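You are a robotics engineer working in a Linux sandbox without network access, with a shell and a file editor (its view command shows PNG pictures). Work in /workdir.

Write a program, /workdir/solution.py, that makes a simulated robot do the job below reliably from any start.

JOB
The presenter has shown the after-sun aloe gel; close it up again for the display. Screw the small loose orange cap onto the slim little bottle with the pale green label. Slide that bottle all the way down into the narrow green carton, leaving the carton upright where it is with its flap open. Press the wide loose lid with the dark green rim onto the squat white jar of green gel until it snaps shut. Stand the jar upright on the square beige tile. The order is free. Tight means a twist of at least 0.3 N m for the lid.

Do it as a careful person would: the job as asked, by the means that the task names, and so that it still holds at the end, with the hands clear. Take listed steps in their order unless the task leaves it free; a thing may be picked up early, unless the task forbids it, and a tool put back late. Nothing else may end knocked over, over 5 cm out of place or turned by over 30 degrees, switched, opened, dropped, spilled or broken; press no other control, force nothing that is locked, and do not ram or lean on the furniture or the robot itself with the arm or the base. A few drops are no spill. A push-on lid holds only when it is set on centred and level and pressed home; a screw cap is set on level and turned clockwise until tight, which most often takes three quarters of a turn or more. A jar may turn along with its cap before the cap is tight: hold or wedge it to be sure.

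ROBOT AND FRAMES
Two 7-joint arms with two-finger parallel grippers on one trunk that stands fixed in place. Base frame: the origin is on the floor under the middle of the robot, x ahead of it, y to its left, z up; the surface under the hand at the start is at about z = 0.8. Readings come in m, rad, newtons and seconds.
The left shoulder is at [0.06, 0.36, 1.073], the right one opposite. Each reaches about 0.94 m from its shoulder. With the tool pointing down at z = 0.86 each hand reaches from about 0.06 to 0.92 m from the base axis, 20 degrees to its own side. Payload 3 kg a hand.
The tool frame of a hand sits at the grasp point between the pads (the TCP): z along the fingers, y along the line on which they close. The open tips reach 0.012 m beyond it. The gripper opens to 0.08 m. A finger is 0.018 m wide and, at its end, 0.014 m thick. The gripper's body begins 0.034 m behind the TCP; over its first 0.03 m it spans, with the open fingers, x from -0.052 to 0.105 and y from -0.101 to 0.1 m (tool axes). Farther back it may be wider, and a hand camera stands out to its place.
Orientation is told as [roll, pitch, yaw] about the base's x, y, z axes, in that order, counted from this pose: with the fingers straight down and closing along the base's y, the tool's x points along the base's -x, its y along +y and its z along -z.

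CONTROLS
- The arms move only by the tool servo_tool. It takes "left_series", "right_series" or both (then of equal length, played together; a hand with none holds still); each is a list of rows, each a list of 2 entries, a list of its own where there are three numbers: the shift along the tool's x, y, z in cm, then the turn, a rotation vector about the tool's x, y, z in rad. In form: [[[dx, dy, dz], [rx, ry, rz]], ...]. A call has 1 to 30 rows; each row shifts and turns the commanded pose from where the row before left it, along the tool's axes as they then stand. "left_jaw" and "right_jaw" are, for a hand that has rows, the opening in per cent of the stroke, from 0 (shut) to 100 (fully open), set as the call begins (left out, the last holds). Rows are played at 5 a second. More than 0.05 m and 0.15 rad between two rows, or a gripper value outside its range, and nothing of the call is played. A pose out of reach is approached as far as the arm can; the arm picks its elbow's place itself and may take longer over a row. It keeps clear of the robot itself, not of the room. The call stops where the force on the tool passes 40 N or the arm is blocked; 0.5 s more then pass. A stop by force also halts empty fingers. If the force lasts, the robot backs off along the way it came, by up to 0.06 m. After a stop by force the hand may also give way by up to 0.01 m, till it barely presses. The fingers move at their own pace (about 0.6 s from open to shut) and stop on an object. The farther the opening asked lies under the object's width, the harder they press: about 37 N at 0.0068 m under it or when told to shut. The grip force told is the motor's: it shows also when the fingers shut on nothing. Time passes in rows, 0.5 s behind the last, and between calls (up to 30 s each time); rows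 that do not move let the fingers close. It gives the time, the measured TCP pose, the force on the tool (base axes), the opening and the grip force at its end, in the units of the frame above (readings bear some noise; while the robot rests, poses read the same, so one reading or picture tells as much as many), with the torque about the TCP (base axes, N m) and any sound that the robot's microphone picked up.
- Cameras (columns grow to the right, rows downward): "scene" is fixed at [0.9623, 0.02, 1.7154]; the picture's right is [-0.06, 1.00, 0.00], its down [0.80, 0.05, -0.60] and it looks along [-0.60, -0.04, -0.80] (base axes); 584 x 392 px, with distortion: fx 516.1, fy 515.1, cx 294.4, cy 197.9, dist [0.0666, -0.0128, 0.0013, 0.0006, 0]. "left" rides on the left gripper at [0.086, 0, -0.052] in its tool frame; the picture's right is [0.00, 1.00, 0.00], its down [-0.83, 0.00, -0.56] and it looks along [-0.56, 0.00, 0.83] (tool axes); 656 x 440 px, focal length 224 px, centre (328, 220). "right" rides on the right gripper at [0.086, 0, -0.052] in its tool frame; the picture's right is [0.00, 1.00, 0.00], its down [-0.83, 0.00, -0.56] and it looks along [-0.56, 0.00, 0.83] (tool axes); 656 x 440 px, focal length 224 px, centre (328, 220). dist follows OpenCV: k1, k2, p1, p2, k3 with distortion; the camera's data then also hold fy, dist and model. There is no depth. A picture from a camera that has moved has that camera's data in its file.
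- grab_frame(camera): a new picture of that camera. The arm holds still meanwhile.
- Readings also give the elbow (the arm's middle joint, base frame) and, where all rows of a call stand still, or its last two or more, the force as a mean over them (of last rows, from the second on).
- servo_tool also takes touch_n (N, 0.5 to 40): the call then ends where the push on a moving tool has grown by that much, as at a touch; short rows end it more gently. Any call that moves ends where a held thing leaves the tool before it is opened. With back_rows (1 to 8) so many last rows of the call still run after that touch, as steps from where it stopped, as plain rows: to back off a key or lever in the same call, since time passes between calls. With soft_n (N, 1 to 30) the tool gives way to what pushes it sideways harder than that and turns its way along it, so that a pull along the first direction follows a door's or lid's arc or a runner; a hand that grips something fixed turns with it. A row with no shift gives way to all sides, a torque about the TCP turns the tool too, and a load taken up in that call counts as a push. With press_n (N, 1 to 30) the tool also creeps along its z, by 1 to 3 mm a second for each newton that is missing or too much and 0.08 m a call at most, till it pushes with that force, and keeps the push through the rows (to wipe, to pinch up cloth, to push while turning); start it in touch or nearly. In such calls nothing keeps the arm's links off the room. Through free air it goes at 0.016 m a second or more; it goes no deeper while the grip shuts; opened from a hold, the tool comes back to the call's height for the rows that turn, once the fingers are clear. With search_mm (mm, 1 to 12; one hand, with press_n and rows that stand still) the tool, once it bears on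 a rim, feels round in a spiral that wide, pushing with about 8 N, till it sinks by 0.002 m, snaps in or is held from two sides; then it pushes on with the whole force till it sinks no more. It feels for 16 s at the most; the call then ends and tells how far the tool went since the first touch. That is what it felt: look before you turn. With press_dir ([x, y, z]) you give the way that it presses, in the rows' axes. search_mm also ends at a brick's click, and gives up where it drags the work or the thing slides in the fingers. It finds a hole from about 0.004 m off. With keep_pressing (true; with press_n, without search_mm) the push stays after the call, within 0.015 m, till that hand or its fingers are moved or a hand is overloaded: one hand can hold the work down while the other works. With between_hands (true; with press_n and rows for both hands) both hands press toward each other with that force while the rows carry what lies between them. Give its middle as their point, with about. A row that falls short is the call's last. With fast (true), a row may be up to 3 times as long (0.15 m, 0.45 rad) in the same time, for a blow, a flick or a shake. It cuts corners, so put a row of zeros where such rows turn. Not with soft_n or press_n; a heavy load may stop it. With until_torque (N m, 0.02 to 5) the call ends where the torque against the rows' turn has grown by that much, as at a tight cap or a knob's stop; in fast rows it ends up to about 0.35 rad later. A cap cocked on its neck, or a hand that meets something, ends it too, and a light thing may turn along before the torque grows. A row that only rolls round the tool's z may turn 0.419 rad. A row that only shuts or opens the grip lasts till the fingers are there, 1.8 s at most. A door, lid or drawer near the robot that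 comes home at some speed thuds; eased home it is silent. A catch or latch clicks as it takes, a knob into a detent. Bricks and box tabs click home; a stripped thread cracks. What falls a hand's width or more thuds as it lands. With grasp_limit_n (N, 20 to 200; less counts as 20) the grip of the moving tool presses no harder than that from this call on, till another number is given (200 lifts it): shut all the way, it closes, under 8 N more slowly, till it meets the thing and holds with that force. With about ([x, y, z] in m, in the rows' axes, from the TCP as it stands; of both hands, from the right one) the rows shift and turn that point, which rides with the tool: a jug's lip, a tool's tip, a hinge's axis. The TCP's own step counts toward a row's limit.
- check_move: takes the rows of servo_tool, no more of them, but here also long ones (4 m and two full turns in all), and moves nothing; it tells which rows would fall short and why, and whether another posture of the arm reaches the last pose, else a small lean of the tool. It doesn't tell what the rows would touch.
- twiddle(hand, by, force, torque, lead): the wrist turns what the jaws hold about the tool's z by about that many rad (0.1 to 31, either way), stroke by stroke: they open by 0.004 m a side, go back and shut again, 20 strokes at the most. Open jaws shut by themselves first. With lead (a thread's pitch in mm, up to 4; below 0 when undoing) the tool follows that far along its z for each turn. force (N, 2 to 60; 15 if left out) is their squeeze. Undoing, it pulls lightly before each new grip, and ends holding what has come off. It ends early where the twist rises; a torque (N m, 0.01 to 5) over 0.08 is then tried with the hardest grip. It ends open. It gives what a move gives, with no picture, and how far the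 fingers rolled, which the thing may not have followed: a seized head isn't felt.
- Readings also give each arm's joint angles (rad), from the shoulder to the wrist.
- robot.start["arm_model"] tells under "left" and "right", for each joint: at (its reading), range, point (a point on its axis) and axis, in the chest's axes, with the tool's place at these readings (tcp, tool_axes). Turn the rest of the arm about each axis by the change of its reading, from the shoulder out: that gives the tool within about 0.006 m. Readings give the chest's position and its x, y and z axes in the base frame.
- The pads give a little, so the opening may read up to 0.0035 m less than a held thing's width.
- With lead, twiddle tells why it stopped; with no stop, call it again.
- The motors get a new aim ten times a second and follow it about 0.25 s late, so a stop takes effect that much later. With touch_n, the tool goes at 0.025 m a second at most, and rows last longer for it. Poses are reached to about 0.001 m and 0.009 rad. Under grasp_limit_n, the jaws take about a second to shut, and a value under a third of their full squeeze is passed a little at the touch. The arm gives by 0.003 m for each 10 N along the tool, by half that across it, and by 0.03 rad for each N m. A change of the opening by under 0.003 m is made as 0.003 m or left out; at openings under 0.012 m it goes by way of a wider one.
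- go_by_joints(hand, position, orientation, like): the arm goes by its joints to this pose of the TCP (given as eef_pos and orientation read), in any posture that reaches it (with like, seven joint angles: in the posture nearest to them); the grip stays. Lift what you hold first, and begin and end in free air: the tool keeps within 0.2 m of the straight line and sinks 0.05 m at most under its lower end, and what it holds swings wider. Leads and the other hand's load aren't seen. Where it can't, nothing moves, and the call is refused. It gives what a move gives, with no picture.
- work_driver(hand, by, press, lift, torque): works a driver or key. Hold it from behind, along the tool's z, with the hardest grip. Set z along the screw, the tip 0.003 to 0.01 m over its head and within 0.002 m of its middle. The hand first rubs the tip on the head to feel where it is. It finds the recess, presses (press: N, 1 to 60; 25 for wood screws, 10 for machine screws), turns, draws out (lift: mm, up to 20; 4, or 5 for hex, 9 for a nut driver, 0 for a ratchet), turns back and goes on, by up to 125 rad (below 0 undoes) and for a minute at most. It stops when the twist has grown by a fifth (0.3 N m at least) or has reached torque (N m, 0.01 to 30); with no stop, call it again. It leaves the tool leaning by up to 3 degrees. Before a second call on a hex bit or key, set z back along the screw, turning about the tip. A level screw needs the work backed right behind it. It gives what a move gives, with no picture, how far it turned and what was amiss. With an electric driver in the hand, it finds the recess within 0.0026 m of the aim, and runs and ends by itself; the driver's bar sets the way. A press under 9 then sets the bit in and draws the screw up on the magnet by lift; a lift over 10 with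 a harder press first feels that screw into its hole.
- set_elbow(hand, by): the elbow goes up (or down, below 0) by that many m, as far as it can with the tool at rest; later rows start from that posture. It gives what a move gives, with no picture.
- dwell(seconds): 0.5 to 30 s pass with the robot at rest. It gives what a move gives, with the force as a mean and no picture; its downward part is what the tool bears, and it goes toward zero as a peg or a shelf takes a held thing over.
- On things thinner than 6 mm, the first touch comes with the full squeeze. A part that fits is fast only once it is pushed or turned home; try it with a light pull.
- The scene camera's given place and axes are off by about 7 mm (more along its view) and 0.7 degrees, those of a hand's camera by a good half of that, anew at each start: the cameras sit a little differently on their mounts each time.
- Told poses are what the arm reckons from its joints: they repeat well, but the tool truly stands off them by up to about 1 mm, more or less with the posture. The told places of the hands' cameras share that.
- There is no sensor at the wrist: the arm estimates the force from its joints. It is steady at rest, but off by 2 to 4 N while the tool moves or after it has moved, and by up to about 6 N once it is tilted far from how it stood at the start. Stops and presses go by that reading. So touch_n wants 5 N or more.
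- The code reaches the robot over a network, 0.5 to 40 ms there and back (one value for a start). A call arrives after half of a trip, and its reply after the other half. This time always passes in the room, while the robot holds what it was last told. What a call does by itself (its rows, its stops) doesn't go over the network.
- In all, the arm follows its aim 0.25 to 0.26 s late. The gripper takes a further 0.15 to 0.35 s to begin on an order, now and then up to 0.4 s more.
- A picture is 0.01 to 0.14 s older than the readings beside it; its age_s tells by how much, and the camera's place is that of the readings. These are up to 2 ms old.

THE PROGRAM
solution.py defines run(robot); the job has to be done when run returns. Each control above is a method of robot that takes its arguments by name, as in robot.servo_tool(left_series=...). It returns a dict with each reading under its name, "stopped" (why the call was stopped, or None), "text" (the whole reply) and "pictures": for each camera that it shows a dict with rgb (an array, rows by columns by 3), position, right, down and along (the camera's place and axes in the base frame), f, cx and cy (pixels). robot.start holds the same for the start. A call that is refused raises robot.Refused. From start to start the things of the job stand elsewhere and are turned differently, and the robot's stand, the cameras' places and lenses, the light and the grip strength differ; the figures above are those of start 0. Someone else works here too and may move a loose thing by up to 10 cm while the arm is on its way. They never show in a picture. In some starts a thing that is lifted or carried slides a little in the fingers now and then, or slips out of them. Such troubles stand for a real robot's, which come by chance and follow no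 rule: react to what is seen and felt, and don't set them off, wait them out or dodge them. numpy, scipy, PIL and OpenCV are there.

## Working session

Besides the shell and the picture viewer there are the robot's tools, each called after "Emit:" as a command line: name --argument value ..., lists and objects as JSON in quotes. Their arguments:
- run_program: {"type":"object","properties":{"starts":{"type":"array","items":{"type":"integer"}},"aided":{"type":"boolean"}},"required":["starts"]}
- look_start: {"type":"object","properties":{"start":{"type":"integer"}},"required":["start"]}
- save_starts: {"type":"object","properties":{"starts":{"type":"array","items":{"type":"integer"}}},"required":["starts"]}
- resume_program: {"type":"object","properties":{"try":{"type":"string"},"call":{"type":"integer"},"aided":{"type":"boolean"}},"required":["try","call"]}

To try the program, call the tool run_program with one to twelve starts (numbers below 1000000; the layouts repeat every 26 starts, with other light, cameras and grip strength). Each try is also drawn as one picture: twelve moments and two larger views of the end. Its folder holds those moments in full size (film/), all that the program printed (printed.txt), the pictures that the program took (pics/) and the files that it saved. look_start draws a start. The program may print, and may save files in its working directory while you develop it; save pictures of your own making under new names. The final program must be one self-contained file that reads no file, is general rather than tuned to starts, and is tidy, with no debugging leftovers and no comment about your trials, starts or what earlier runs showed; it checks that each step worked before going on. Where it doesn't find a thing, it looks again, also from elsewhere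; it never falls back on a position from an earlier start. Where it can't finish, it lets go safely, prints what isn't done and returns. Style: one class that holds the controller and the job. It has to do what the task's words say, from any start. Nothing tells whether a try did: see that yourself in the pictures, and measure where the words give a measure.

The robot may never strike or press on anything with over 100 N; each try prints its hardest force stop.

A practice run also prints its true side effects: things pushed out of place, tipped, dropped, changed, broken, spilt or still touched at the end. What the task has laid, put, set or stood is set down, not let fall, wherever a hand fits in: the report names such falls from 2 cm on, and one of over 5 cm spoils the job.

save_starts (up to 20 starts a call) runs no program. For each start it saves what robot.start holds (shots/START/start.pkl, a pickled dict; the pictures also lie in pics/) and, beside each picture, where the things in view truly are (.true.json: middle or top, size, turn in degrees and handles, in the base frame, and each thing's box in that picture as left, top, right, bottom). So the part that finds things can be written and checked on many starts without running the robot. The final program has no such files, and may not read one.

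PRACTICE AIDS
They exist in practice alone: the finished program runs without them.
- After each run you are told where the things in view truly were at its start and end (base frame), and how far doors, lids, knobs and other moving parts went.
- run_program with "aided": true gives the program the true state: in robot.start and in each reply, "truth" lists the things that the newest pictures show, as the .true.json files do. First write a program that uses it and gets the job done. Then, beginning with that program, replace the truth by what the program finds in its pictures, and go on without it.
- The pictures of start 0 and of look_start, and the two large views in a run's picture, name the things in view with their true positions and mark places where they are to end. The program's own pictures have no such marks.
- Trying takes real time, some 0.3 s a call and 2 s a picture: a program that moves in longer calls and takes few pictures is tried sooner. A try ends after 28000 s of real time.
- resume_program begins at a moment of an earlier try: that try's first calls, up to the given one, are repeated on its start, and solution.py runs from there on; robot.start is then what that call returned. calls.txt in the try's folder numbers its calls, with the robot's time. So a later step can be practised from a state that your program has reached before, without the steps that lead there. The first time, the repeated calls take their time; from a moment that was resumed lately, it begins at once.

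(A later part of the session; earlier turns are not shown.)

```bash
sed -n 1,420p /workdir/solution.py
```

```text
"""Closes up the aloe gel: caps the bottle and boxes it, shuts the jar and stands it on its tile.

Things are found by fitting models of their colours and outlines to the hand cameras' pictures.
A hand's pose and a thing's place are both [x, y, z, roll, pitch, yaw]; a place is that of the thing's foot.
"""
from contextlib import suppress
from itertools import combinations, cycle, product
from types import SimpleNamespace

import cv2
import numpy as np
from scipy.ndimage import binary_opening, map_coordinates
from scipy.optimize import least_squares
from scipy.spatial.transform import Rotation

HANDS = ("left", "right")
OTHER = {"left": "right", "right": "left"}
SIDE = {"left": 1.0, "right": -1.0}
DOWN = np.diag([-1.0, 1.0, -1.0])
STILL = [[0.0, 0.0, 0.0], [0.0, 0.0, 0.0]]
STROKE = 0.08  # the widest opening
TIP = 0.012  # how far the fingertips reach beyond the TCP
TABLE = 0.8
HIGH = 1.14  # the height from which a hand comes in
TIGHT = 0.33  # the twist, in N m, that the cap has to take

# Radius and height of the round things.
ROUND = {"cap": (0.012, 0.016), "bottle": (0.015, 0.122), "capped bottle": (0.015, 0.126),
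         "lid": (0.036, 0.0095), "jar": (0.032, 0.049), "shut jar": (0.036, 0.053)}
# Height of the TCP over the thing's foot, the width gripped there and the opening to come with.
GRIP = {"cap": (0.0142, 0.024, 0.044), "bottle": (0.121, 0.0175, 0.044),
        "capped bottle": (0.124, 0.024, 0.044), "lid": (0.0142, 0.072, 0.08),
        "jar": (0.035, 0.064, 0.08), "shut jar": (0.05, 0.072, 0.08)}
# The body and the top of a thing that has been closed, and the height of the top's foot.
CLOSED = {"capped bottle": ("bottle", "cap", 0.11), "shut jar": ("jar", "lid", 0.044)}
# The things that have gone into another.
PARTS = {"capped bottle": ("cap",), "shut jar": ("lid",), "full carton": ("bottle", "cap")}
# Half the widths, and the height.
CARTON = (0.020, 0.023, 0.136)
TILE = (0.06, 0.012)
# Leans of the hand to get past a neighbour and to take a fallen thing; the hold on a fallen cap's two ends.
LEANS = (-0.45, -0.3, -0.15, 0.15, 0.3)
STEEP = (0.8,)
END_TO_END = (0.008, 0.016)
# The hand and the wrist without the fingers: low and high corners of boxes in the tool frame.
HAND_BOXES = [[-0.026, -0.104, -0.125, 0.026, 0.104, -0.034],
              [-0.053, -0.018, -0.088, 0.0, 0.018, -0.048],
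              [0.0, -0.016, -0.105, 0.108, 0.016, -0.05],
              [-0.047, -0.047, -0.31, 0.047, 0.047, -0.11],
              [-0.03, -0.097, -0.168, 0.03, 0.097, -0.11]]

# A hand camera's place and axes as built, in the hand's frame (the base's axes when it points down).
MOUNT = (DOWN @ [0.0864, 0.0, -0.0521], DOWN @ [[0, -0.8269, -0.5623], [1, 0, 0], [0, -0.5623, 0.8269]])
MOUNT_PLAY = np.array([0.013, 0.013, 0.027])  # how far from there it may sit, along those axes
# Ranges of log(red / green), log(blue / green) and log(green), each less the cloth's.
COLOURS = {"cloth": ((-0.03, 0.03), (-0.03, 0.03), (-0.9, 0.6)),
           "beige": ((0.06, 0.14), (-0.12, -0.02), (-0.7, 0.5)),
           "orange": ((0.0, 0.35), (-1.5, -0.38), (-1.1, 0.6)),
           "amber": ((-0.07, 0.35), (-1.5, -0.14), (-1.1, 0.8)),
           "teal": ((-1.2, -0.28), (0.03, 0.35), (-2.5, -0.3)),
           "white": ((-0.24, -0.07), (0.0, 0.2), (-0.7, 0.7)),
           "pale": ((-0.27, -0.1), (-0.3, -0.08), (-0.8, 0.7)),
           "bleached": ((-0.27, -0.1), (-0.1, 0.0), (-0.8, 0.9)),
           "deep": ((-0.5, -0.14), (-0.4, 0.1), (-3.0, -0.35))}
COLOUR_SLACK = (0.025, 0.03, 0.15)
SURE = 0.5  # the score from which a match counts
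# The left hand's x, y, z and pitch for each round of looking over the table.
LOOKOUTS = [[(0.55, 0.3, 1.13, 0.33), (0.52, 0.06, 1.14, 0.42)], [(0.66, 0.2, 1.1, 0.2)], [(0.45, 0.18, 1.1, 0.6)]]


def turn_of(pose):
    """The rotation of a pose or a place, as a matrix."""
    return Rotation.from_euler("xyz", pose[..., 3:]).as_matrix()


def axes(pose):
    """The tool's axes, as columns."""
    return turn_of(pose) @ DOWN


def placed(points, pose):
    """Points of a thing's own frame where they are at its pose, or at each of several."""
    return points @ np.swapaxes(turn_of(pose), -1, -2) + pose[..., None, :3]


def along(place, height):
    """The point of a thing's axis at that height over its foot."""
    return placed(np.array([0.0, 0.0, height]), place)[0]


def lies(place):
    """Whether a thing at that place is on its side."""
    return 0 < place[4] < np.pi


def lowest(name, place):
    return placed(SOLIDS[name][0], place)[:, 2].min()


def best_of(matches):
    """The match with the highest score."""
    return max(matches, key=lambda match: match[0])


def wrapped(angle):
    return (angle + np.pi) % (2 * np.pi) - np.pi


def raised(pose, by):
    return pose + np.array([0.0, 0.0, by, 0.0, 0.0, 0.0])


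def backed(pose, by):
    """The pose drawn back along the fingers."""
    return pose - np.r_[by * axes(pose)[:, 2], 0.0, 0.0, 0.0]


def way_out(pose, height):
    """The poses by which a hand draws back along its fingers and then rises to that height."""
    back = backed(pose, np.clip(height - pose[2], 0.0, 0.16))
    return [back, raised(back, max(height - back[2], 0.0))]


def between(start, goal, step, turn):
    """Evenly spaced poses after start, up to goal."""
    change = goal - start
    count = np.ceil(max(np.linalg.norm(change[:3]) / step, np.abs(change[3:]).sum() / turn, 1.0))
    return [start + change * share for share in np.arange(1, count + 1) / count]


def circle(count):
    angle = np.linspace(0.0, 2 * np.pi, count, endpoint=False)
    return np.c_[np.cos(angle), np.sin(angle), np.zeros(count)]


def drum(radius, *heights, count=36):
    return np.vstack([radius * circle(count) + [0, 0, z] for z in heights])


def block(low, high, counts=(2, 2, 2)):
    """A grid of points that fills a box."""
    return np.stack(np.meshgrid(*map(np.linspace, low, high, counts)), -1).reshape(-1, 3)


def finger_boxes(gap):
    return [[-0.0105, near, back, 0.0105, near + thick, front]
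            for thick, back, front in ((0.016, -0.014, TIP), (0.029, -0.036, -0.014))
            for near in (-gap / 2 - thick, gap / 2)]


def altered(view, **changes):
    return SimpleNamespace(**{**vars(view), **changes})


def eye(view):
    return placed(view.mount[0], view.pose)[0]


def project(view, points):
    local = (points - eye(view)) @ (turn_of(view.pose) @ view.mount[1])
    return view.focal * local[..., :2] / np.maximum(local[..., 2:], 1e-3) + view.centre


def pixels(image, at):
    """The image's values at these points; beyond it, those of its border."""
    at = np.clip(at + 0.5, 0, np.array(image.shape[::-1]) - 1).astype(int)
    return image[at[..., 1], at[..., 0]]


def masked(view, solids):
    """The view less what these convex solids cover."""
    free = view.free.copy()
    for points in solids:
        outline = cv2.convexHull(np.clip(project(view, points), -3000, 3000).round().astype(np.int32))
        cv2.fillConvexPoly(free, outline, 0)
        cv2.polylines(free, [outline], True, 0, 4)
    return altered(view, free=free)


# A surface is a row [point, normal] for each of its samples.

def facing(points, normal):
    return np.c_[points, np.broadcast_to(normal, points.shape)]


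def wall(radius, low, high):
    return facing(drum(radius, *np.linspace(low, high, 3), count=12), drum(1.0, 0, 0, 0, count=12))


def disc(inner, outer, height, up=1.0):
    return facing(np.vstack([drum(inner, height, count=6), drum(outer, height, count=10)]), [0, 0, up])


def panel(low, high):
    return facing(block(low, high, (4, 4, 1)), [0, 0, 1.0])


def carton_walls(low, high):
    return np.vstack([facing(block(np.r_[side - half, low], np.r_[side + half, high], counts), np.r_[np.sign(side), 0])
                      for s in (-1, 1) for side, half, counts in (
                          (np.array([s * CARTON[0], 0]), [0, 0.019], (1, 3, 3)),
                          (np.array([0, s * CARTON[1]]), [0.016, 0], (3, 1, 3)))])


def lid_surfaces(foot):
    return [("white", disc(0.008, 0.022, foot + 0.008)),
            ("teal", np.vstack([disc(0.03, 0.032, foot + 0.009), wall(0.035, foot + 0.003, foot + 0.006)]))]


def cap_surfaces(foot):
    side = wall(0.011, foot + 0.003, foot + 0.013)
    ends = [disc(0.003, 0.008, foot + 0.016), disc(0.0102, 0.0102, foot, -1.0)]
    return [("amber", np.vstack([*ends, side])), ("orange", side)]


def lid_outlines(foot):
    return [("dark", facing(drum(0.0348, foot, foot + 0.0083), 0.0)),
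            ("light", facing(drum(0.0258, foot + 0.0077), [0, 0, 1.0]))]


CARTON_SOLIDS = [block([-CARTON[0], -CARTON[1], 0.0], CARTON, (4, 4, 11)),
                 np.array([[CARTON[0] + out, y, CARTON[2] + up] for y in np.linspace(-CARTON[1], CARTON[1], 4)
                           for out, up in ((0.0, 0.0), (0.013, 0.003), (0.026, 0.005), (0.04, 0.008), (0.042, 0.022))])]
# Points all over the convex parts of each thing. The tile's lie within it, as fingers may come close to it.
SOLIDS = {name: [drum(radius, *np.linspace(0, height, 2 + int(height / 0.015)), count=6 + int(radius * 450))]
          for name, (radius, height) in ROUND.items()}
SOLIDS.update({"carton": CARTON_SOLIDS, "full carton": CARTON_SOLIDS,
               "tile": [block([-0.052, -0.052, 0.001], [0.052, 0.052, 0.001], (13, 13, 1))]})
BODY = [("pale", wall(0.014, 0.03, 0.07)), ("white", np.vstack([wall(0.014, 0.008, 0.018), wall(0.014, 0.082, 0.096)]))]
BOX = [("pale", carton_walls(0.025, 0.128)), ("pale", panel([0.025, -0.018, 0.139], [0.054, 0.018, 0.139]))]
# The coloured surfaces by which each thing is known. The middle of the first is the one to look for.
SURFACES = {
    "cap": cap_surfaces(0.0),
    "bottle": BODY + [("deep", disc(0.001, 0.003, 0.122)),
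                      ("amber", facing(drum(0.0108, 0.1062, count=12), 0.7 * circle(12) + [0, 0, 0.3]))],
    "capped bottle": cap_surfaces(0.11) + BODY,
    "lid": lid_surfaces(0.0),
    "jar": [("deep", disc(0.006, 0.016, 0.04)),
            ("white", np.vstack([wall(0.031, 0.012, 0.044), disc(0.031, 0.031, 0.049)]))],
    "shut jar": lid_surfaces(0.044) + [("white in any light", wall(0.031, 0.008, 0.028))],
    "carton": [("deep", panel([-0.012, -0.015, 0.136], [0.012, 0.015, 0.136])),
               ("deep", disc(0.002, 0.005, 0.128))] + BOX,
    "full carton": [("amber", disc(0.002, 0.005, 0.128))] + BOX,
    "tile": [("beige", panel([-0.035, -0.055, 0.012], [0.055, 0.055, 0.012])),
             ("white", panel([-0.057, -0.055, 0.012], [-0.044, 0.055, 0.012])),
             ("cloth", facing(np.clip(drum(0.1, 0.0, count=24), -0.072, 0.072), [0, 0, 1.0]))],
}
LABEL = ("pale", np.vstack([facing(drum(0.0152, 0.0245), [0, 0, 1.0]), facing(drum(0.0152, 0.075), [0, 0, -1.0])]))
OPENING = ("dark", facing(block([-0.0177, -0.0208, 0.136], [0.0177, 0.0208, 0.136], (2, 2, 1)), 0.0))
FLAP = ("pale", np.array([[x, s * y, z, 0, 0, up] for s in (-1, 1) for x, y, z, up in (
    (0.02, 0.023, 0.136, -1), (0.04, 0.0233, 0.1395, 0), (0.0594, 0.023, 0.143, -1))]))
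PADS = [block([-0.009, s * 0.04, -0.0095], [0.0102, s * 0.0492, 0.0046]) for s in (-1, 1)]
# Convex parts with a clear outline. A corner counts unless its normal is turned from the camera.
OUTLINES = {
    "cap": [("orange", facing(drum(0.0116, 0.0003, 0.0154), 0.0))],
    "bottle": [LABEL, ("dark", facing(drum(0.0076, 0.122), [0, 0, 1.0])),
               ("orange", facing(drum(0.01185, 0.105), circle(36)))],
    "capped bottle": [LABEL, ("orange", facing(drum(0.0118, 0.1046, 0.1254), 0.0))],
    "lid": lid_outlines(0.0),
    "jar": [("dark", facing(drum(0.03045, 0.049), circle(36)))],
    "shut jar": lid_outlines(0.044),
    "carton": [OPENING, FLAP],
    "full carton": [OPENING, FLAP],
    "tile": [("beige", facing(block([-0.04, -0.06, 0.012], [0.06, 0.06, 0.012], (2, 2, 1)), 0.0))],
    "pads": [("dark", facing(pad - MOUNT[0], pad * [0, 1, 0] * (np.abs(pad) < 0.045))) for pad in PADS],
}


class AloeGelJob:
    """The controller of the two arms, and the job."""

    def __init__(self, robot):
        self.robot = robot
        self.setbacks = (RuntimeError, ValueError, LookupError, cv2.error, robot.Refused)
        self.now = dict(robot.start)  # the newest readings
        self.aim = {hand: self.pose(hand) for hand in HANDS}  # the commanded poses
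        self.gap = {hand: STROKE for hand in HANDS}  # the opening asked, or the width held
        self.load = {hand: None for hand in HANDS}  # a held thing's name and its place in the hand's frame
        self.mount = {hand: (0.0, MOUNT) for hand in HANDS}  # how surely and how each camera sits on its hand
        self.at = {}  # the places of the things on the table
        self.tile = None  # the tile's place as last seen
        self.carton_home = None  # the carton's place before anything fell
        self.clutter = np.zeros((0, 3))  # points over whatever else lies on the table
        self.heard = ""
        self.begun = set()  # the closed or filled things that may be there by now
        self.made_fast = set()  # "cap" and "lid", once known to be tight
        self.upset = False  # whether things may have fallen over
        self.slant = 0.0  # turns the favoured stance, so that a new try differs from the last
        self.chance = np.random.default_rng(0)

    # ---- Moving ----

    def pose(self, hand):
        """The measured pose, its yaw counted on through the wrist's whole range."""
        pose = np.array(self.now[hand + "_eef_pos"] + self.now[hand + "_orientation"], float)
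        middle = self.mid_yaw(hand, pose)
        pose[5] = middle + wrapped(pose[5] - middle)
        return pose

    def opening(self, hand):
        return self.now[hand + "_opening"]

    def servo(self, hand, rows, **options):
        """Plays rows with one hand and returns why they were stopped, if they were."""
        reply = self.robot.servo_tool(**{hand + "_series": rows}, **options)
        self.now.update(reply)
        self.heard += str(reply.get("heard", ""))
        return reply["stopped"]

    def glide(self, hand, *goals, step=0.045, turn=0.14, **options):
        """Goes through the goals in straight lines; returns why it stopped early, or None."""
        path = [self.aim[hand]]
        for goal in goals:
            if not np.allclose(goal, path[-1]):
                path += between(path[-1], goal, step, turn)
        for begin in range(0, len(path) - 1, 30):
            part = path[begin:begin + 31]
            rows = [[(axes(a).T @ (b - a)[:3] * 100).tolist(),
                     Rotation.from_matrix(axes(a).T @ axes(b)).as_rotvec().tolist()]
                    for a, b in zip(part, part[1:])]
            stopped = self.servo(hand, rows, **options)
            self.aim[hand] = self.pose(hand) if stopped else part[-1]
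            if stopped:
                return stopped
        return None

    def move(self, hand, *goals, **options):
        """A move through free air, which has to arrive."""
        for way in (goals, goals[-1:]):
            stopped = self.glide(hand, *way, **options)
            self.check_loads()
            miss = self.pose(hand) - self.aim[hand]
            askew = Rotation.from_matrix(axes(self.pose(hand)).T @ axes(self.aim[hand])).magnitude()
            if stopped or np.linalg.norm(miss[:3]) > 0.012 or askew > 0.1:
                self.aim[hand] = self.pose(hand)
                raise RuntimeError(f"the {hand} hand did not arrive: {stopped or 'out of reach'}")
            self.aim[hand] = self.aim[hand] + 0.6 * miss
            if np.linalg.norm(miss[:3]) < 0.0025:
                return

    def touch(self, hand, goal, force=6.0, step=0.004):
        """Creeps toward the goal; true if something was met on the way."""
        stopped = self.glide(hand, goal, step=step, touch_n=force)
        self.check_loads()
        return bool(stopped)

    def jaws(self, hand, gap):
        self.gap[hand] = gap
        if self.servo(hand, [STILL], **{hand + "_jaw": 100 * gap / STROKE}):
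            self.aim[hand] = self.pose(hand)
            raise RuntimeError(f"the {hand} fingers met something")

    def check_loads(self):
        for hand in HANDS:
            if self.load[hand] and self.opening(hand) < 0.7 * self.gap[hand]:
                name, self.load[hand] = self.load[hand][0], None
                if self.carton_home is None:
                    self.carton_home = self.at.get("carton", self.at.get("full carton"))
                raise RuntimeError(f"the {name} slipped out of the {hand} hand")

    # ---- Reach ----

    def chain(self, hand, joints):
        """The TCP, the tool's axes, and each joint's point and axis at these joint angles."""
        model = self.robot.start["arm_model"][hand]
        turn, shift = np.eye(3), np.array(self.robot.start["chest position"])
        points, directions = [], []
        for point, axis, angle in zip(model["point"], model["axis"], joints - model["at"]):
            points.append(turn @ point + shift)
            directions.append(turn @ axis)
            step = cv2.Rodrigues(directions[-1] * angle)[0]
            turn, shift = step @ turn, step @ (shift - points[-1]) + points[-1]
        tcp, tool = turn @ model["tcp"] + shift, turn @ np.transpose(model["tool_axes"])
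        return tcp, tool, np.array(points), np.array(directions)

    def posture(self, hand, pose):
        """Joint angles, elbow up and well inside their ranges, that reach the pose; else None."""
        joints = np.array(self.robot.start["arm_model"][hand]["at"])
        low, high = np.transpose(self.robot.start["arm_model"][hand]["range"]) + [[0.1], [-0.1]]
        low[3], high[3] = 0.7, high[3] + 0.06
        if 0.1 < abs(pose[4]) < 1.0:
            low[5] = 0.5
        home = np.array(self.robot.start[hand + "_eef_pos"] + self.robot.start[hand + "_orientation"])
        for goal in between(home, pose, 0.1, 0.35) + [pose] * 6:
            tcp, tool, points, directions = self.chain(hand, joints)
            miss = np.r_[goal[:3] - tcp, Rotation.from_matrix(axes(goal) @ tool.T).as_rotvec()]
            jacobian = np.vstack([np.cross(directions, tcp - points).T, directions.T])
            upright = -0.3 * joints * (np.arange(7) == 2)
            change = np.linalg.solve(jacobian @ jacobian.T + 1e-4 * np.eye(6), miss - jacobian @ upright)
            joints = np.clip(joints + upright + jacobian.T @ change, low, high)
        return joints if np.linalg.norm(miss) < 0.003 else None

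    def reaches(self, hand, *poses):
        return all(self.posture(hand, pose) is not None for pose in poses)

    def comes_to(self, hand, pose):
        """Whether the hand reaches the pose all the way in from high up."""
        return self.reaches(hand, *way_out(pose, HIGH)[::-1], backed(pose, 0.05), pose)

    def shoulder(self, hand):
        return self.chain(hand, np.zeros(7))[2][0]

    def bearing(self, hand, point):
        return np.arctan2(*(point[:2] - self.shoulder(hand)[:2])[::-1])

    def mid_yaw(self, hand, point):
        """The yaw over the point at which the last joint is in the middle of its range."""
        return self.bearing(hand, point) - SIDE[hand] * np.pi / 4

    # ---- Room ----

    def obstacles(self, skip=()):
        solids = [placed(solid, self.at[name]) for name in self.at if name not in skip for solid in SOLIDS[name]]
        return np.vstack([np.zeros((0, 3)), *solids])

    def room(self, hand, poses, points, gap, laden=False, aloft=False):
        """The least distance of the hand from the points and the table; fingers and load shun the table only aloft."""
        boxes = HAND_BOXES + finger_boxes(gap)
        if laden and self.load[hand]:
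            name, grip = self.load[hand]
```

```bash
sed -n 420,830p /workdir/solution.py
```

```text
            name, grip = self.load[hand]
            solid = placed(SOLIDS[name][0], grip) @ DOWN
            boxes = boxes + [np.r_[solid.min(axis=0), solid.max(axis=0)]]
        boxes = np.array(boxes)
        middle, half = (boxes[:, 3:] + boxes[:, :3]) / 2, (boxes[:, 3:] - boxes[:, :3]) / 2
        shoulder, least = self.shoulder(hand), 0.1
        for pose in poses:
            tool = axes(pose)
            bottoms = pose[2] + middle @ tool[2] - half @ np.abs(tool[2])
            least = min(least, bottoms[:None if aloft else len(HAND_BOXES)].min() - TABLE)
            near = points[np.linalg.norm(points - pose[:3] + 0.1 * tool[:, 2], axis=1) < 0.3]
            if not len(near):
                continue
            beyond = np.abs(((near - pose[:3]) @ tool)[:, None] - middle) - half
            least = min(least, np.linalg.norm(np.maximum(beyond, 0), axis=2).min())
            flange = pose[:3] - 0.207 * tool[:, 2]
            across = np.cross(tool[:, 2], shoulder + [0, 0, 0.3] - flange)
            across /= np.linalg.norm(across)
            wrist = near - flange - 0.088 * np.cross(across, tool[:, 2])
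            wrist -= np.outer(np.clip(wrist @ across, -0.08, 0.08), across)
            least = min(least, np.linalg.norm(wrist, axis=1).min() - 0.06)
        return least

    def stances(self, hand, point, gap, skip=(), leans=(0.0,), yaws=None, least=0.01, laden=False):
        """The poses with the TCP at the point that the hand can come straight in to, the roomiest first."""
        points, bearing, middle = self.obstacles(skip), self.bearing(hand, point), self.mid_yaw(hand, point)
        yaws = middle + (np.radians(np.arange(-150, 151, 10)) if yaws is None else wrapped(np.array(yaws) - middle))
        ranked = []
        for lean in leans:
            height = point[2] + TIP * (np.cos(lean) - 1) + 0.0105 * abs(np.sin(lean))
            for yaw in yaws[np.abs(yaws - middle) < 2.7]:
                pose = np.r_[point[:2], height, 0.0, lean, yaw]
                way = [backed(pose, by) for by in (0.0, 0.02, 0.045, 0.07, 0.1, 0.13, 0.16)]
                room = self.room(hand, way, points, gap, laden)
                if room >= least:
                    merit = min(room, 0.035) + 0.5 * min(self.room(hand, way[:1], self.clutter, gap, laden), 0.02)
                    ranked.append((0.003 * abs(yaw - bearing - self.slant) + 0.03 * abs(lean) - merit, pose))
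        ranked.sort(key=lambda entry: entry[0])
        return (pose for _, pose in ranked[:40] if self.comes_to(hand, pose))

    def stance(self, *arguments, **options):
        return next(self.stances(*arguments, **options), None)

    def travel(self, hand, goal):
        """Goes back, across and in to the goal, around things or no higher than it takes to keep clear."""
        start, points = self.aim[hand], np.vstack([self.obstacles(), self.clutter])
        aside = np.r_[goal[1] - start[1], start[0] - goal[0], np.zeros(4)]
        for height in np.arange(min(start[2], goal[2]), 1.3, 0.02):
            out, back = way_out(start, height), way_out(goal, height)[::-1]
            for share in (0.0, -0.2, 0.2, -0.4, 0.4):
                via = (out[-1] + back[0]) / 2 + share * aside
                if share and not (0.36 < via[0] < 0.65 and abs(via[1]) < 0.35):
                    continue
                way = between(out[-1], via, 0.015, 0.1) + between(via, back[0], 0.015, 0.1)
                if (self.room(hand, way, points, self.gap[hand], laden=True, aloft=True) > 0.02
                        and self.reaches(hand, out[-1], via, back[0])):
                    return self.move(hand, *out, via, *back, goal, step=0.03 if self.load[hand] else 0.045)
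        raise RuntimeError(f"the {hand} hand has no clear way")

    def park(self, hand):
        """Takes the hand up and to its own side, and the arm back to its usual posture."""
        rest = np.array([0.33, 0.56 * SIDE[hand], 1.2, 0.0, 0.0, 0.0])
        if np.abs(self.aim[hand] - rest).max() < 0.03:
            return
        self.glide(hand, *way_out(self.aim[hand], 1.06))
        self.aim[hand] = self.pose(hand)
        self.glide(hand, rest)
        usual = self.posture(hand, rest)
        if np.abs(self.now[hand + "_joint angles"] - usual).max() > 0.6 and self.pose(hand)[2] > 1.05:
            self.now.update(self.robot.go_by_joints(hand=hand, position=rest[:3].tolist(), orientation=[0, 0, 0],
                                                    like=usual.tolist()))
            self.aim[hand] = rest
        if np.abs(self.pose(hand) - rest).max() > 0.03:
            self.aim[hand] = self.pose(hand)
            raise RuntimeError(f"the {hand} hand did not get out of the way")

    # ---- Seeing ----

    def look(self, hand):
        """A new picture of the hand's camera, sorted by colours that are judged against the cloth's."""
        picture = self.robot.grab_frame(camera=hand)["pictures"][hand]
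        rgb = np.asarray(picture["rgb"], np.float32)
        red, green, blue = cv2.split(np.log(cv2.GaussianBlur(rgb, (0, 0), 0.8) + 12))
        tone = np.dstack([red - green, blue - green, green])
        glare = (red > np.log(260)) & (red > green + 0.05)
        some = tone[:280:4, ::4][~glare[:280:4, ::4]]
        cloth = some[np.all((some > [0.05, -0.35, 4.4]) & (some < [0.4, -0.05, 6.0]), axis=1)]
        tone -= np.median(cloth if len(cloth) else some, axis=0)
        # Where the red has run into its limit, the blue still tells beige from cloth.
        tone[glare, 0] = np.maximum(tone[glare, 0], np.minimum(-1.4 * tone[glare, 1], 0.1))
        colour = {}
        for name, ranges in COLOURS.items():
            beyond = (tone - np.clip(tone, *np.float32(ranges).T)) / np.float32(COLOUR_SLACK)
            colour[name] = np.exp(-0.5 * np.einsum("ijk,ijk->ij", beyond, beyond))
        colour["white in any light"] = np.maximum(colour["white"], 0.3)
        colour["pale"] = np.maximum(colour["pale"], colour["bleached"] * (green > np.log(240)))
        rgb = cv2.GaussianBlur(rgb, (0, 0), 0.6)
        grey = rgb @ np.float32([0.5, 0.3, 0.2])
        shade = {"light": grey, "dark": -grey, "orange": rgb[..., 0] - rgb[..., 2],
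                 "pale": tone @ np.float32([-200, -350, 0]), "beige": tone @ np.float32([900, -540, 0])}
        free = np.zeros(grey.shape, np.uint8)
        free[3:-45, 3:-3] = 1
        view = SimpleNamespace(pose=self.pose(hand), mount=MOUNT, focal=picture["f"], colour=colour, shade=shade,
                               centre=np.array([picture["cx"], picture["cy"]]) - 0.5, free=free)
        if self.mount[hand][0] < SURE + 0.15 and self.opening(hand) > STROKE - 0.001:
            self.mount[hand] = best_of([self.mount[hand], self.calibrate(view)])
        view.mount = self.mount[hand][1]
        fingers = [block(box[:3], box[3:]) @ DOWN for box in finger_boxes(self.opening(hand))]
        return masked(view, [placed(finger, view.pose) for finger in fingers])

    def calibrate(self, view):
        """Works out how the camera sits on its mount from where it sees the open finger pads, with a score."""
        view = altered(view, pose=np.zeros(6))
        edges = self.edges(view, "pads", np.r_[MOUNT[0], 0, 0, 0], 2.0)
        shifts = MOUNT[0] + block(-MOUNT_PLAY, MOUNT_PLAY, (27, 27, 37)) @ MOUNT[1].T
        at, grey = project(view, edges[:, :3] + shifts[:, None]), np.log(view.shade["light"] + 20)
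        contrast = np.clip(pixels(grey, at + 2 * edges[:, 3:5]) - pixels(grey, at - 2 * edges[:, 3:5]), 0, 0.6)
        place, score = self.fit([view], "pads", np.r_[shifts[contrast.sum(1).argmax()], 0, 0, 0], 0.004 * np.eye(6))
        return score, (MOUNT[0] - (place[:3] - MOUNT[0]) @ turn_of(place), turn_of(place).T @ MOUNT[1])

    def likeness(self, views, name, places):
        """How well, from 0 to 1, the thing's colours are seen at each place in its two best views."""
        scores, turns = [], turn_of(places)
        for view in views:
            logs = parts = shown = turned = 0.0
            camera = np.einsum("ni,nij->nj", eye(view) - places[:, :3], turns)
            for colour, surface in SURFACES[name]:
                ray = camera[:, None] - surface[:, :3]
                weight = np.maximum((ray * surface[:, 3:]).sum(2) / np.linalg.norm(ray, axis=2) - 0.1, 0.0)
                at = project(view, surface[:, :3] @ turns.swapaxes(1, 2) + places[:, None, :3])
                seen = weight * pixels(view.free, at)
                share = (seen * pixels(view.colour[colour], at)).sum(1) / (seen.sum(1) + 1e-9)
                count = np.minimum(seen.sum(1), 1.0)
                logs, parts = logs + count * np.log(share + 0.02), parts + count
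                shown, turned = shown + seen.sum(1), turned + weight.sum(1)
            scores.append(np.exp(logs / (parts + 1e-9)) * np.minimum(shown / (0.6 * turned + 1e-9), 1.0))
        return np.sort(scores, axis=0)[-2:].mean(axis=0)

    def edges(self, view, name, place, reach):
        """Rows of: a point on the thing's outline, its normal in the picture, the edge along that, its strength."""
        found = []
        for shade, corners in OUTLINES[name]:
            at = project(view, placed(corners[:, :3], place))
            shown = (((eye(view) - place[:3]) @ turn_of(place) - corners[:, :3]) * corners[:, 3:]).sum(1) >= 0
            ring = cv2.convexHull(at.astype(np.float32), returnPoints=False)[:, 0]
            points, normals = [np.zeros((0, 3))], [np.zeros((0, 2))]
            for a, b in zip(ring, np.roll(ring, -1)):
                length = np.linalg.norm(at[b] - at[a])
                if 0.3 < length < 1000 and (shown[a] or shown[b]):
                    shares = (np.arange(1 + length // 3)[:, None] + 0.5) / (1 + length // 3)
                    points.append(corners[a, :3] + shares * (corners[b] - corners[a])[:3])
                    normals.append(np.ones_like(shares) * (at[b] - at[a])[::-1] * [1, -1] / length)
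            points, normals = np.vstack(points), np.vstack(normals)
            at, steps = project(view, placed(points, place)), np.arange(-reach - 1, reach + 1.1, 0.5)
            line = at[:, None] + steps[:, None] * normals[:, None]
            profile = map_coordinates(view.shade[shade], [line[..., 1], line[..., 0]], order=1, mode="nearest")
            drop, steps = np.maximum(profile[:, :-2] - profile[:, 2:], 1e-3), steps[1:-1]
            peak = np.argmax(drop * np.exp(-0.5 * (steps / reach) ** 2), axis=1)
            near = drop ** 2 * (np.abs(np.arange(len(steps)) - peak[:, None]) <= 2)
            edge = (at * normals).sum(1) + near @ steps / near.sum(1)
            strength = np.clip(np.sqrt(near.max(1)) / 16 - 0.2, 0.0, 1.0)
            found.append(np.c_[points, normals, edge, strength][pixels(view.free, at) > 0])
        return np.vstack(found)

    def fit(self, views, name, place, ways):
        """Fits the outlines to the edges by changing the place in these ways, each of a likely size.

        Gives the place, and the share of the outlines that edges bear out."""
        def misses(step):
            return np.concatenate([
                (project(view, placed(rows[:, :3], place + step @ ways)) * rows[:, 3:5]).sum(1) - rows[:, 5]
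                for view, rows in zip(views, edges)])

        def costs(step):
            return np.r_[misses(step) * strength, 2 * step]

        step = np.zeros(len(ways))
        for reach in (5.0, 3.0, 2.0):
            edges = [self.edges(view, name, place + step @ ways, reach) for view in views]
            strength = np.vstack(edges)[:, 6]
            step = least_squares(costs, step, loss="cauchy", ftol=1e-4).x
        agreement = np.exp(-0.5 * misses(step) ** 2 / min(len(views), 2))
        return place + step @ ways, strength @ agreement / (len(strength) + 1)

    def judge(self, views, name, place, ways):
        place, support = self.fit(views, name, place, np.array(ways))
        return self.likeness(views, name, place[None])[0] * np.sqrt(support), place

    def search(self, views, name, rest, reach):
        """Score and place of the best match within that reach in x and y, resting as in the place given."""
        def places(tries):
            return np.c_[tries[:, :3] - turn_of(tries) @ [0.0, 0.0, key], tries[:, 3:]]

        colour, surface = SURFACES[name][0]
        key, half = surface[:, 2].mean(), np.r_[reach * np.ones(2), 0.0]
        spots = along(rest, key) + block(-half, half, (half / 0.002).astype(int) + 1)
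        hits = sum(pixels(view.colour[colour] * view.free, project(view, spots)) > 0.4 for view in views)
        turns, odds = name not in ROUND or lies(rest), hits ** 2 + 0.001
        spots = self.chance.choice(spots, np.clip(hits.sum() * (2 + 8 * turns), 50, 2500), p=odds / odds.sum())
        tries = np.c_[spots, np.tile(rest[3:], (len(spots), 1))]
        any_yaw = turns and half[0] > 0.02
        tries[1::2, 5] += any_yaw * self.chance.uniform(-np.pi, np.pi, len(tries) // 2)
        for scatter in (0.012, 0.012, 0.009) * int(any_yaw) + (0.006, 0.004, 0.002, 0.001, 0.0):
            best = tries[np.argsort(-self.likeness(views, name, places(tries)))[:40]]
            nudges = self.chance.normal(size=(8, len(best), 6)) * scatter * [1, 1, 0, 0, 0, 30 * turns]
            tries = np.vstack([best, *(best + nudges)])
        ways = np.diag([0.004, 0.004, 0, 0, 0, 0.1])[[0, 1, 5] if turns else [0, 1]]
        if name == "cap":
            best[::7, 5] = rest[5] + turns * np.linspace(-1.3, 1.3, 6)
            score, place = best_of(self.judge(views, name, place, ways) for place in places(best[::7]))
            return score, self.right_way_round(views, place)
        starts = places(best[:1])
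        if any_yaw:
            quarters = np.split(places(best[0] + np.outer(np.radians(np.arange(-45, 315, 5)), np.eye(6)[5])), 4)
            starts = [quarter[self.likeness(views, name, quarter).argmax()] for quarter in quarters]
        return best_of(self.judge(views, name, place, ways) for place in starts)

    def right_way_round(self, views, place):
        """The cap's place, end for end if need be: its open end is darker than the rim around it."""
        height, doubt = ROUND["cap"][1], 0.0
        for view in views:
            for end, outward in ((0.0, -1.0), (height, 1.0)):
                middle, rim = (placed(drum(radius, end, count=12), place) for radius in (0.003, 0.0102))
                ray = eye(view) - middle[0]
                shown = outward * turn_of(place)[:, 2] @ ray / np.linalg.norm(ray)
                if shown > 0.25 and pixels(view.free, project(view, middle)).all():
                    inside, around = (np.median(pixels(view.shade["light"], project(view, ring)))
                                      for ring in (middle, rim))
                    doubt += shown * outward * np.sign(around - 1.22 * inside)
        return np.r_[along(place, height), 0.0, np.pi - place[4], place[5] + np.pi] if doubt > 0 else place

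    def stands(self, name, ground, yaw=0.0):
        """The ways a thing may rest on that point of the ground: after a mishap also fallen over."""
        stands = [(0.0, 0.0)]
        if self.upset and name in ("cap", "bottle", "capped bottle", "shut jar"):
            stands += [(ROUND[name][0], np.pi / 2)] + [(ROUND[name][1], np.pi)] * (name == "cap")
        return [raised(np.r_[ground, 0.0, pitch, yaw], up) for up, pitch in stands]

    def rests(self, name):
        """Where to search for a thing and how far around: on the table, on the tile, or leaning on the jar."""
        rests = [(rest, np.array([0.325, 0.52])) for rest in self.stands(name, [0.575, 0.0, TABLE])]
        if self.tile is not None and name in ROUND:
            rests += [(rest, TILE[0]) for rest in self.stands(name, along(self.tile, TILE[1]))]
        if self.upset and name == "lid" and "jar" in self.at:
            rests += [(self.at["jar"] + [0, 0, ROUND[name][0] * np.sin(pitch), 0, pitch, 0], 0.07)
                      for pitch in (0.8, 1.0)]
        return rests + [(self.tile, 0.012)] * (name == "tile" and self.tile is not None)

    def find_things(self, views):
        """Finds the things of the job anew and maps the rest; gives the names of those not found."""
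        self.tile, self.at, missing = self.at.get("tile", self.tile), {}, []
        for name, *closed in (("carton", "full carton"), ("bottle", "capped bottle"), ("jar", "shut jar"),
                              ("lid",), ("cap",), ("tile",)):
            if any(name in PARTS.get(whole, ()) for whole in self.at):
                continue
            shapes = [name, *self.begun.intersection(closed)]
            score, place, found = best_of((*self.search(views, shape, *rest), shape)
                                          for shape in shapes for rest in self.rests(shape))
            if score < SURE:
                missing.append(name)
                continue
            self.at[found] = place
            if found != "tile":
                views = [masked(view, [placed(solid, place) for solid in SOLIDS[found]]) for view in views]
        cells = block([0.2, -0.55, TABLE], [0.92, 0.55, TABLE], (73, 111, 1))
        seen = sum(pixels(view.free, project(view, cells)) for view in views)
        bare = sum(pixels(view.free * np.maximum(view.colour["cloth"], view.colour["beige"]), project(view, cells))
                   for view in views)
        taken = binary_opening((bare < 0.25 * seen).reshape(111, 73), np.ones((2, 2))).ravel()
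        self.clutter = cells[taken] + [0, 0, 0.025]
        return missing

    def survey(self):
        """Looks the table over with both hands' cameras, from more places while something is missing."""
        views = []
        for lookouts in LOOKOUTS:
            for hand in HANDS:
                self.park(OTHER[hand])
                self.park(hand)
                self.jaws(hand, STROKE)
                for x, y, z, pitch in lookouts:
                    self.move(hand, np.array([x, y * SIDE[hand], z, 0.0, pitch, 0.0]))
                    views.append(self.look(hand))
            self.park(hand)
            if not self.find_things(views):
                return

    def observe(self, hand, wanted=None):
        """Looks at the hand's load and at all that is in view; true if the wanted thing is seen."""
        view, seen = self.look(hand), False
        if self.load[hand]:
            self.inspect(hand, altered(view, pose=np.zeros(6)))
            view = masked(view, [placed(SOLIDS[self.load[hand][0]][0], self.held(hand, view.pose))])
        distance = {name: np.linalg.norm(place[:2] - eye(view)[:2]) for name, place in self.at.items()}
        for name in sorted(self.at, key=lambda name: (name == "tile", distance[name])):
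            score, found = near = self.search([view], name, self.at[name], 0.012)
            if score <= SURE + 0.1:
                score, found = best_of([near, self.search([view], name, self.at[name], 0.12)])
            if score > SURE if name == wanted else score > 0.78 and near[0] < SURE:
                self.at[name], seen = found, seen or name == wanted
            view = masked(view, [placed(solid, self.at[name]) for solid in SOLIDS[name]])
        return seen

    def study_cap(self):
        """Tells from close by which way up the cap has come to rest."""
        place = self.at["cap"]
        ground = np.r_[along(place, 0.008)[:2], lowest("cap", place)]
        for hand in HANDS:
            pose = self.stance(hand, ground + [0, 0, 0.08], STROKE, ("cap",))
            if pose is not None:
                self.travel(hand, pose)
                view, stands = self.look(hand), self.stands("cap", ground, place[5])
                score, found = best_of(self.search([view], "cap", rest, 0.02) for rest in stands)
                self.at["cap"] = found if score > SURE else place
                return

    def inspect(self, hand, view):
        """Measures how the load sits in the fingers, where it may have slid. The open jar shows too little for that."""
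        name, grip = self.load[hand]
        if name == "jar":
            return
        roll, pitch = (np.r_[np.cross(turn, grip[:3]), turn] for turn in np.eye(3)[:2])
        ways = [*np.diag([0.002, 0.001, 0.003, 0, 0, 0])[:3], 0.01 * roll, 0.02 * pitch]
        score, found = self.judge([view], name, grip, ways)
        if score < 0.8:
            score, found = best_of([(score + 0.05, found)] + [
                self.judge([view], name, raised(grip, slide) + swing * pitch, ways)
                for slide in (0.003, 0.0, -0.003, -0.006, -0.009) for swing in (0.0, -0.07, 0.07)])
        if score < SURE + 0.05:
            raise RuntimeError(f"the {name} does not sit well in the fingers")
        self.load[hand] = (name, found)

    def check_whole(self, hand, place):
        """Checks, after a lift by the cap or lid, that the body has not stayed behind at the place."""
        name, grip = self.load[hand]
        body, top, height = CLOSED[name]
        score, found = self.search([self.look(hand)], body, place, 0.006)
        if score > SURE + 0.1:
            self.at[body], self.load[hand] = found, (top, np.r_[along(grip, height), grip[3:]])
            self.made_fast.discard(top)
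            raise RuntimeError(f"only the {top} came along")

    # ---- Picking and placing ----

    def held(self, hand, pose=None):
        """The place of the hand's load with the hand at that pose, or where it is aimed."""
        pose, grip = self.aim[hand] if pose is None else pose, self.load[hand][1]
        return np.r_[placed(grip[:3], pose)[0], pose[3:] + grip[3:]]

    def over(self, hand, point, yaw):
        """The pose at which the hand's load is upright with its foot at the point."""
        pose = np.r_[np.zeros(3), -self.load[hand][1][3:5], yaw]
        pose[:3] = point[:3] - self.held(hand, pose)[:3]
        return pose

    def sight(self, hand, name, pose):
        """Goes to the pose and finds the thing anew from there, else from higher up and other sides.

        A fallen thing shows too little from some sides; then its place from the survey stands."""
        high = max(pose[2] + 0.02, TABLE + 0.2 - (self.load[hand][1][2] if self.load[hand] else 0.0))
        way = np.sign(self.mid_yaw(hand, pose) - pose[5])
        for lookout in [pose] + [np.r_[self.at[name][:2], high, 0.0, 0.0, pose[5] + turn * way] for turn in (1.2, 2.4)]:
            self.travel(hand, lookout)
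            if self.observe(hand, name) or self.at[name][4]:
                return
        raise RuntimeError(f"the {name} is not where it was")

    def approach(self, hand, name, plan, *heights):
        """Comes in to these heights over the planned pose, and gives the pose that suits the thing as last seen."""
        top = GRIP[name][0] if name in GRIP else 0.0
        for _ in range(4):
            pose, before = plan(), self.obstacles()
            if pose is None:
                raise RuntimeError(f"the {hand} hand cannot get at the {name}")
            for height in heights:
                was, near = self.at[name], backed(pose, height)
                self.sight(hand, name, near)
                if np.abs(self.obstacles() - before).max() > 0.01:
                    break
                if abs(self.aim[hand][5] - near[5]) > 0.5:
                    self.travel(hand, near)
                pose = pose + np.r_[along(self.at[name], top) - along(was, top), np.zeros(3)]
            else:
                return pose
        raise RuntimeError(f"the {name} does not stay where it was seen")

    def holds(self, name):
        """The ways to take a thing as it rests, best first: height along it, width there and leans of the hand."""
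        height, width, _ = GRIP[name]
        body = [(z, 2 * ROUND[name][0]) for z in (0.06, 0.085, 0.025) if "bottle" in name]
        if self.at[name][4] == 0:
            return [(height, width, (0.0,)), (height, width, LEANS)] + [(*hold, (-0.8, 0.8, 1.2)) for hold in body[:2]]
        ends = [END_TO_END] if name == "cap" and lies(self.at[name]) else []
        return [(height, width, STEEP)] + [(*hold, (0.0, *LEANS)) for hold in [(height, width)] + body + ends]

    def grip_stance(self, hand, name, hold=None, place=None, without=()):
        """The pose for taking a thing with that hold, from straight above if none is given, or None."""
        place = self.at[name] if place is None else place
        height, width, leans = hold or (*GRIP[name][:2], (0.0,))
        point = along(place, height)
        point[2] = max(point[2], lowest(name, place) + GRIP["cap"][0])
        yaws = None
        if lies(place):
            yaw = place[5] + np.pi / 2 * ((height, width) == END_TO_END)
            yaws = [yaw] if leans == STEEP else [yaw, yaw + np.pi]
        return self.stance(hand, point, GRIP[name][2], (name, *without), leans, yaws)

    def pick(self, hand, name, hold=None):
        self.park(OTHER[hand])
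        width, gap = (hold or GRIP[name])[1], GRIP[name][2]
        self.jaws(hand, gap)
```

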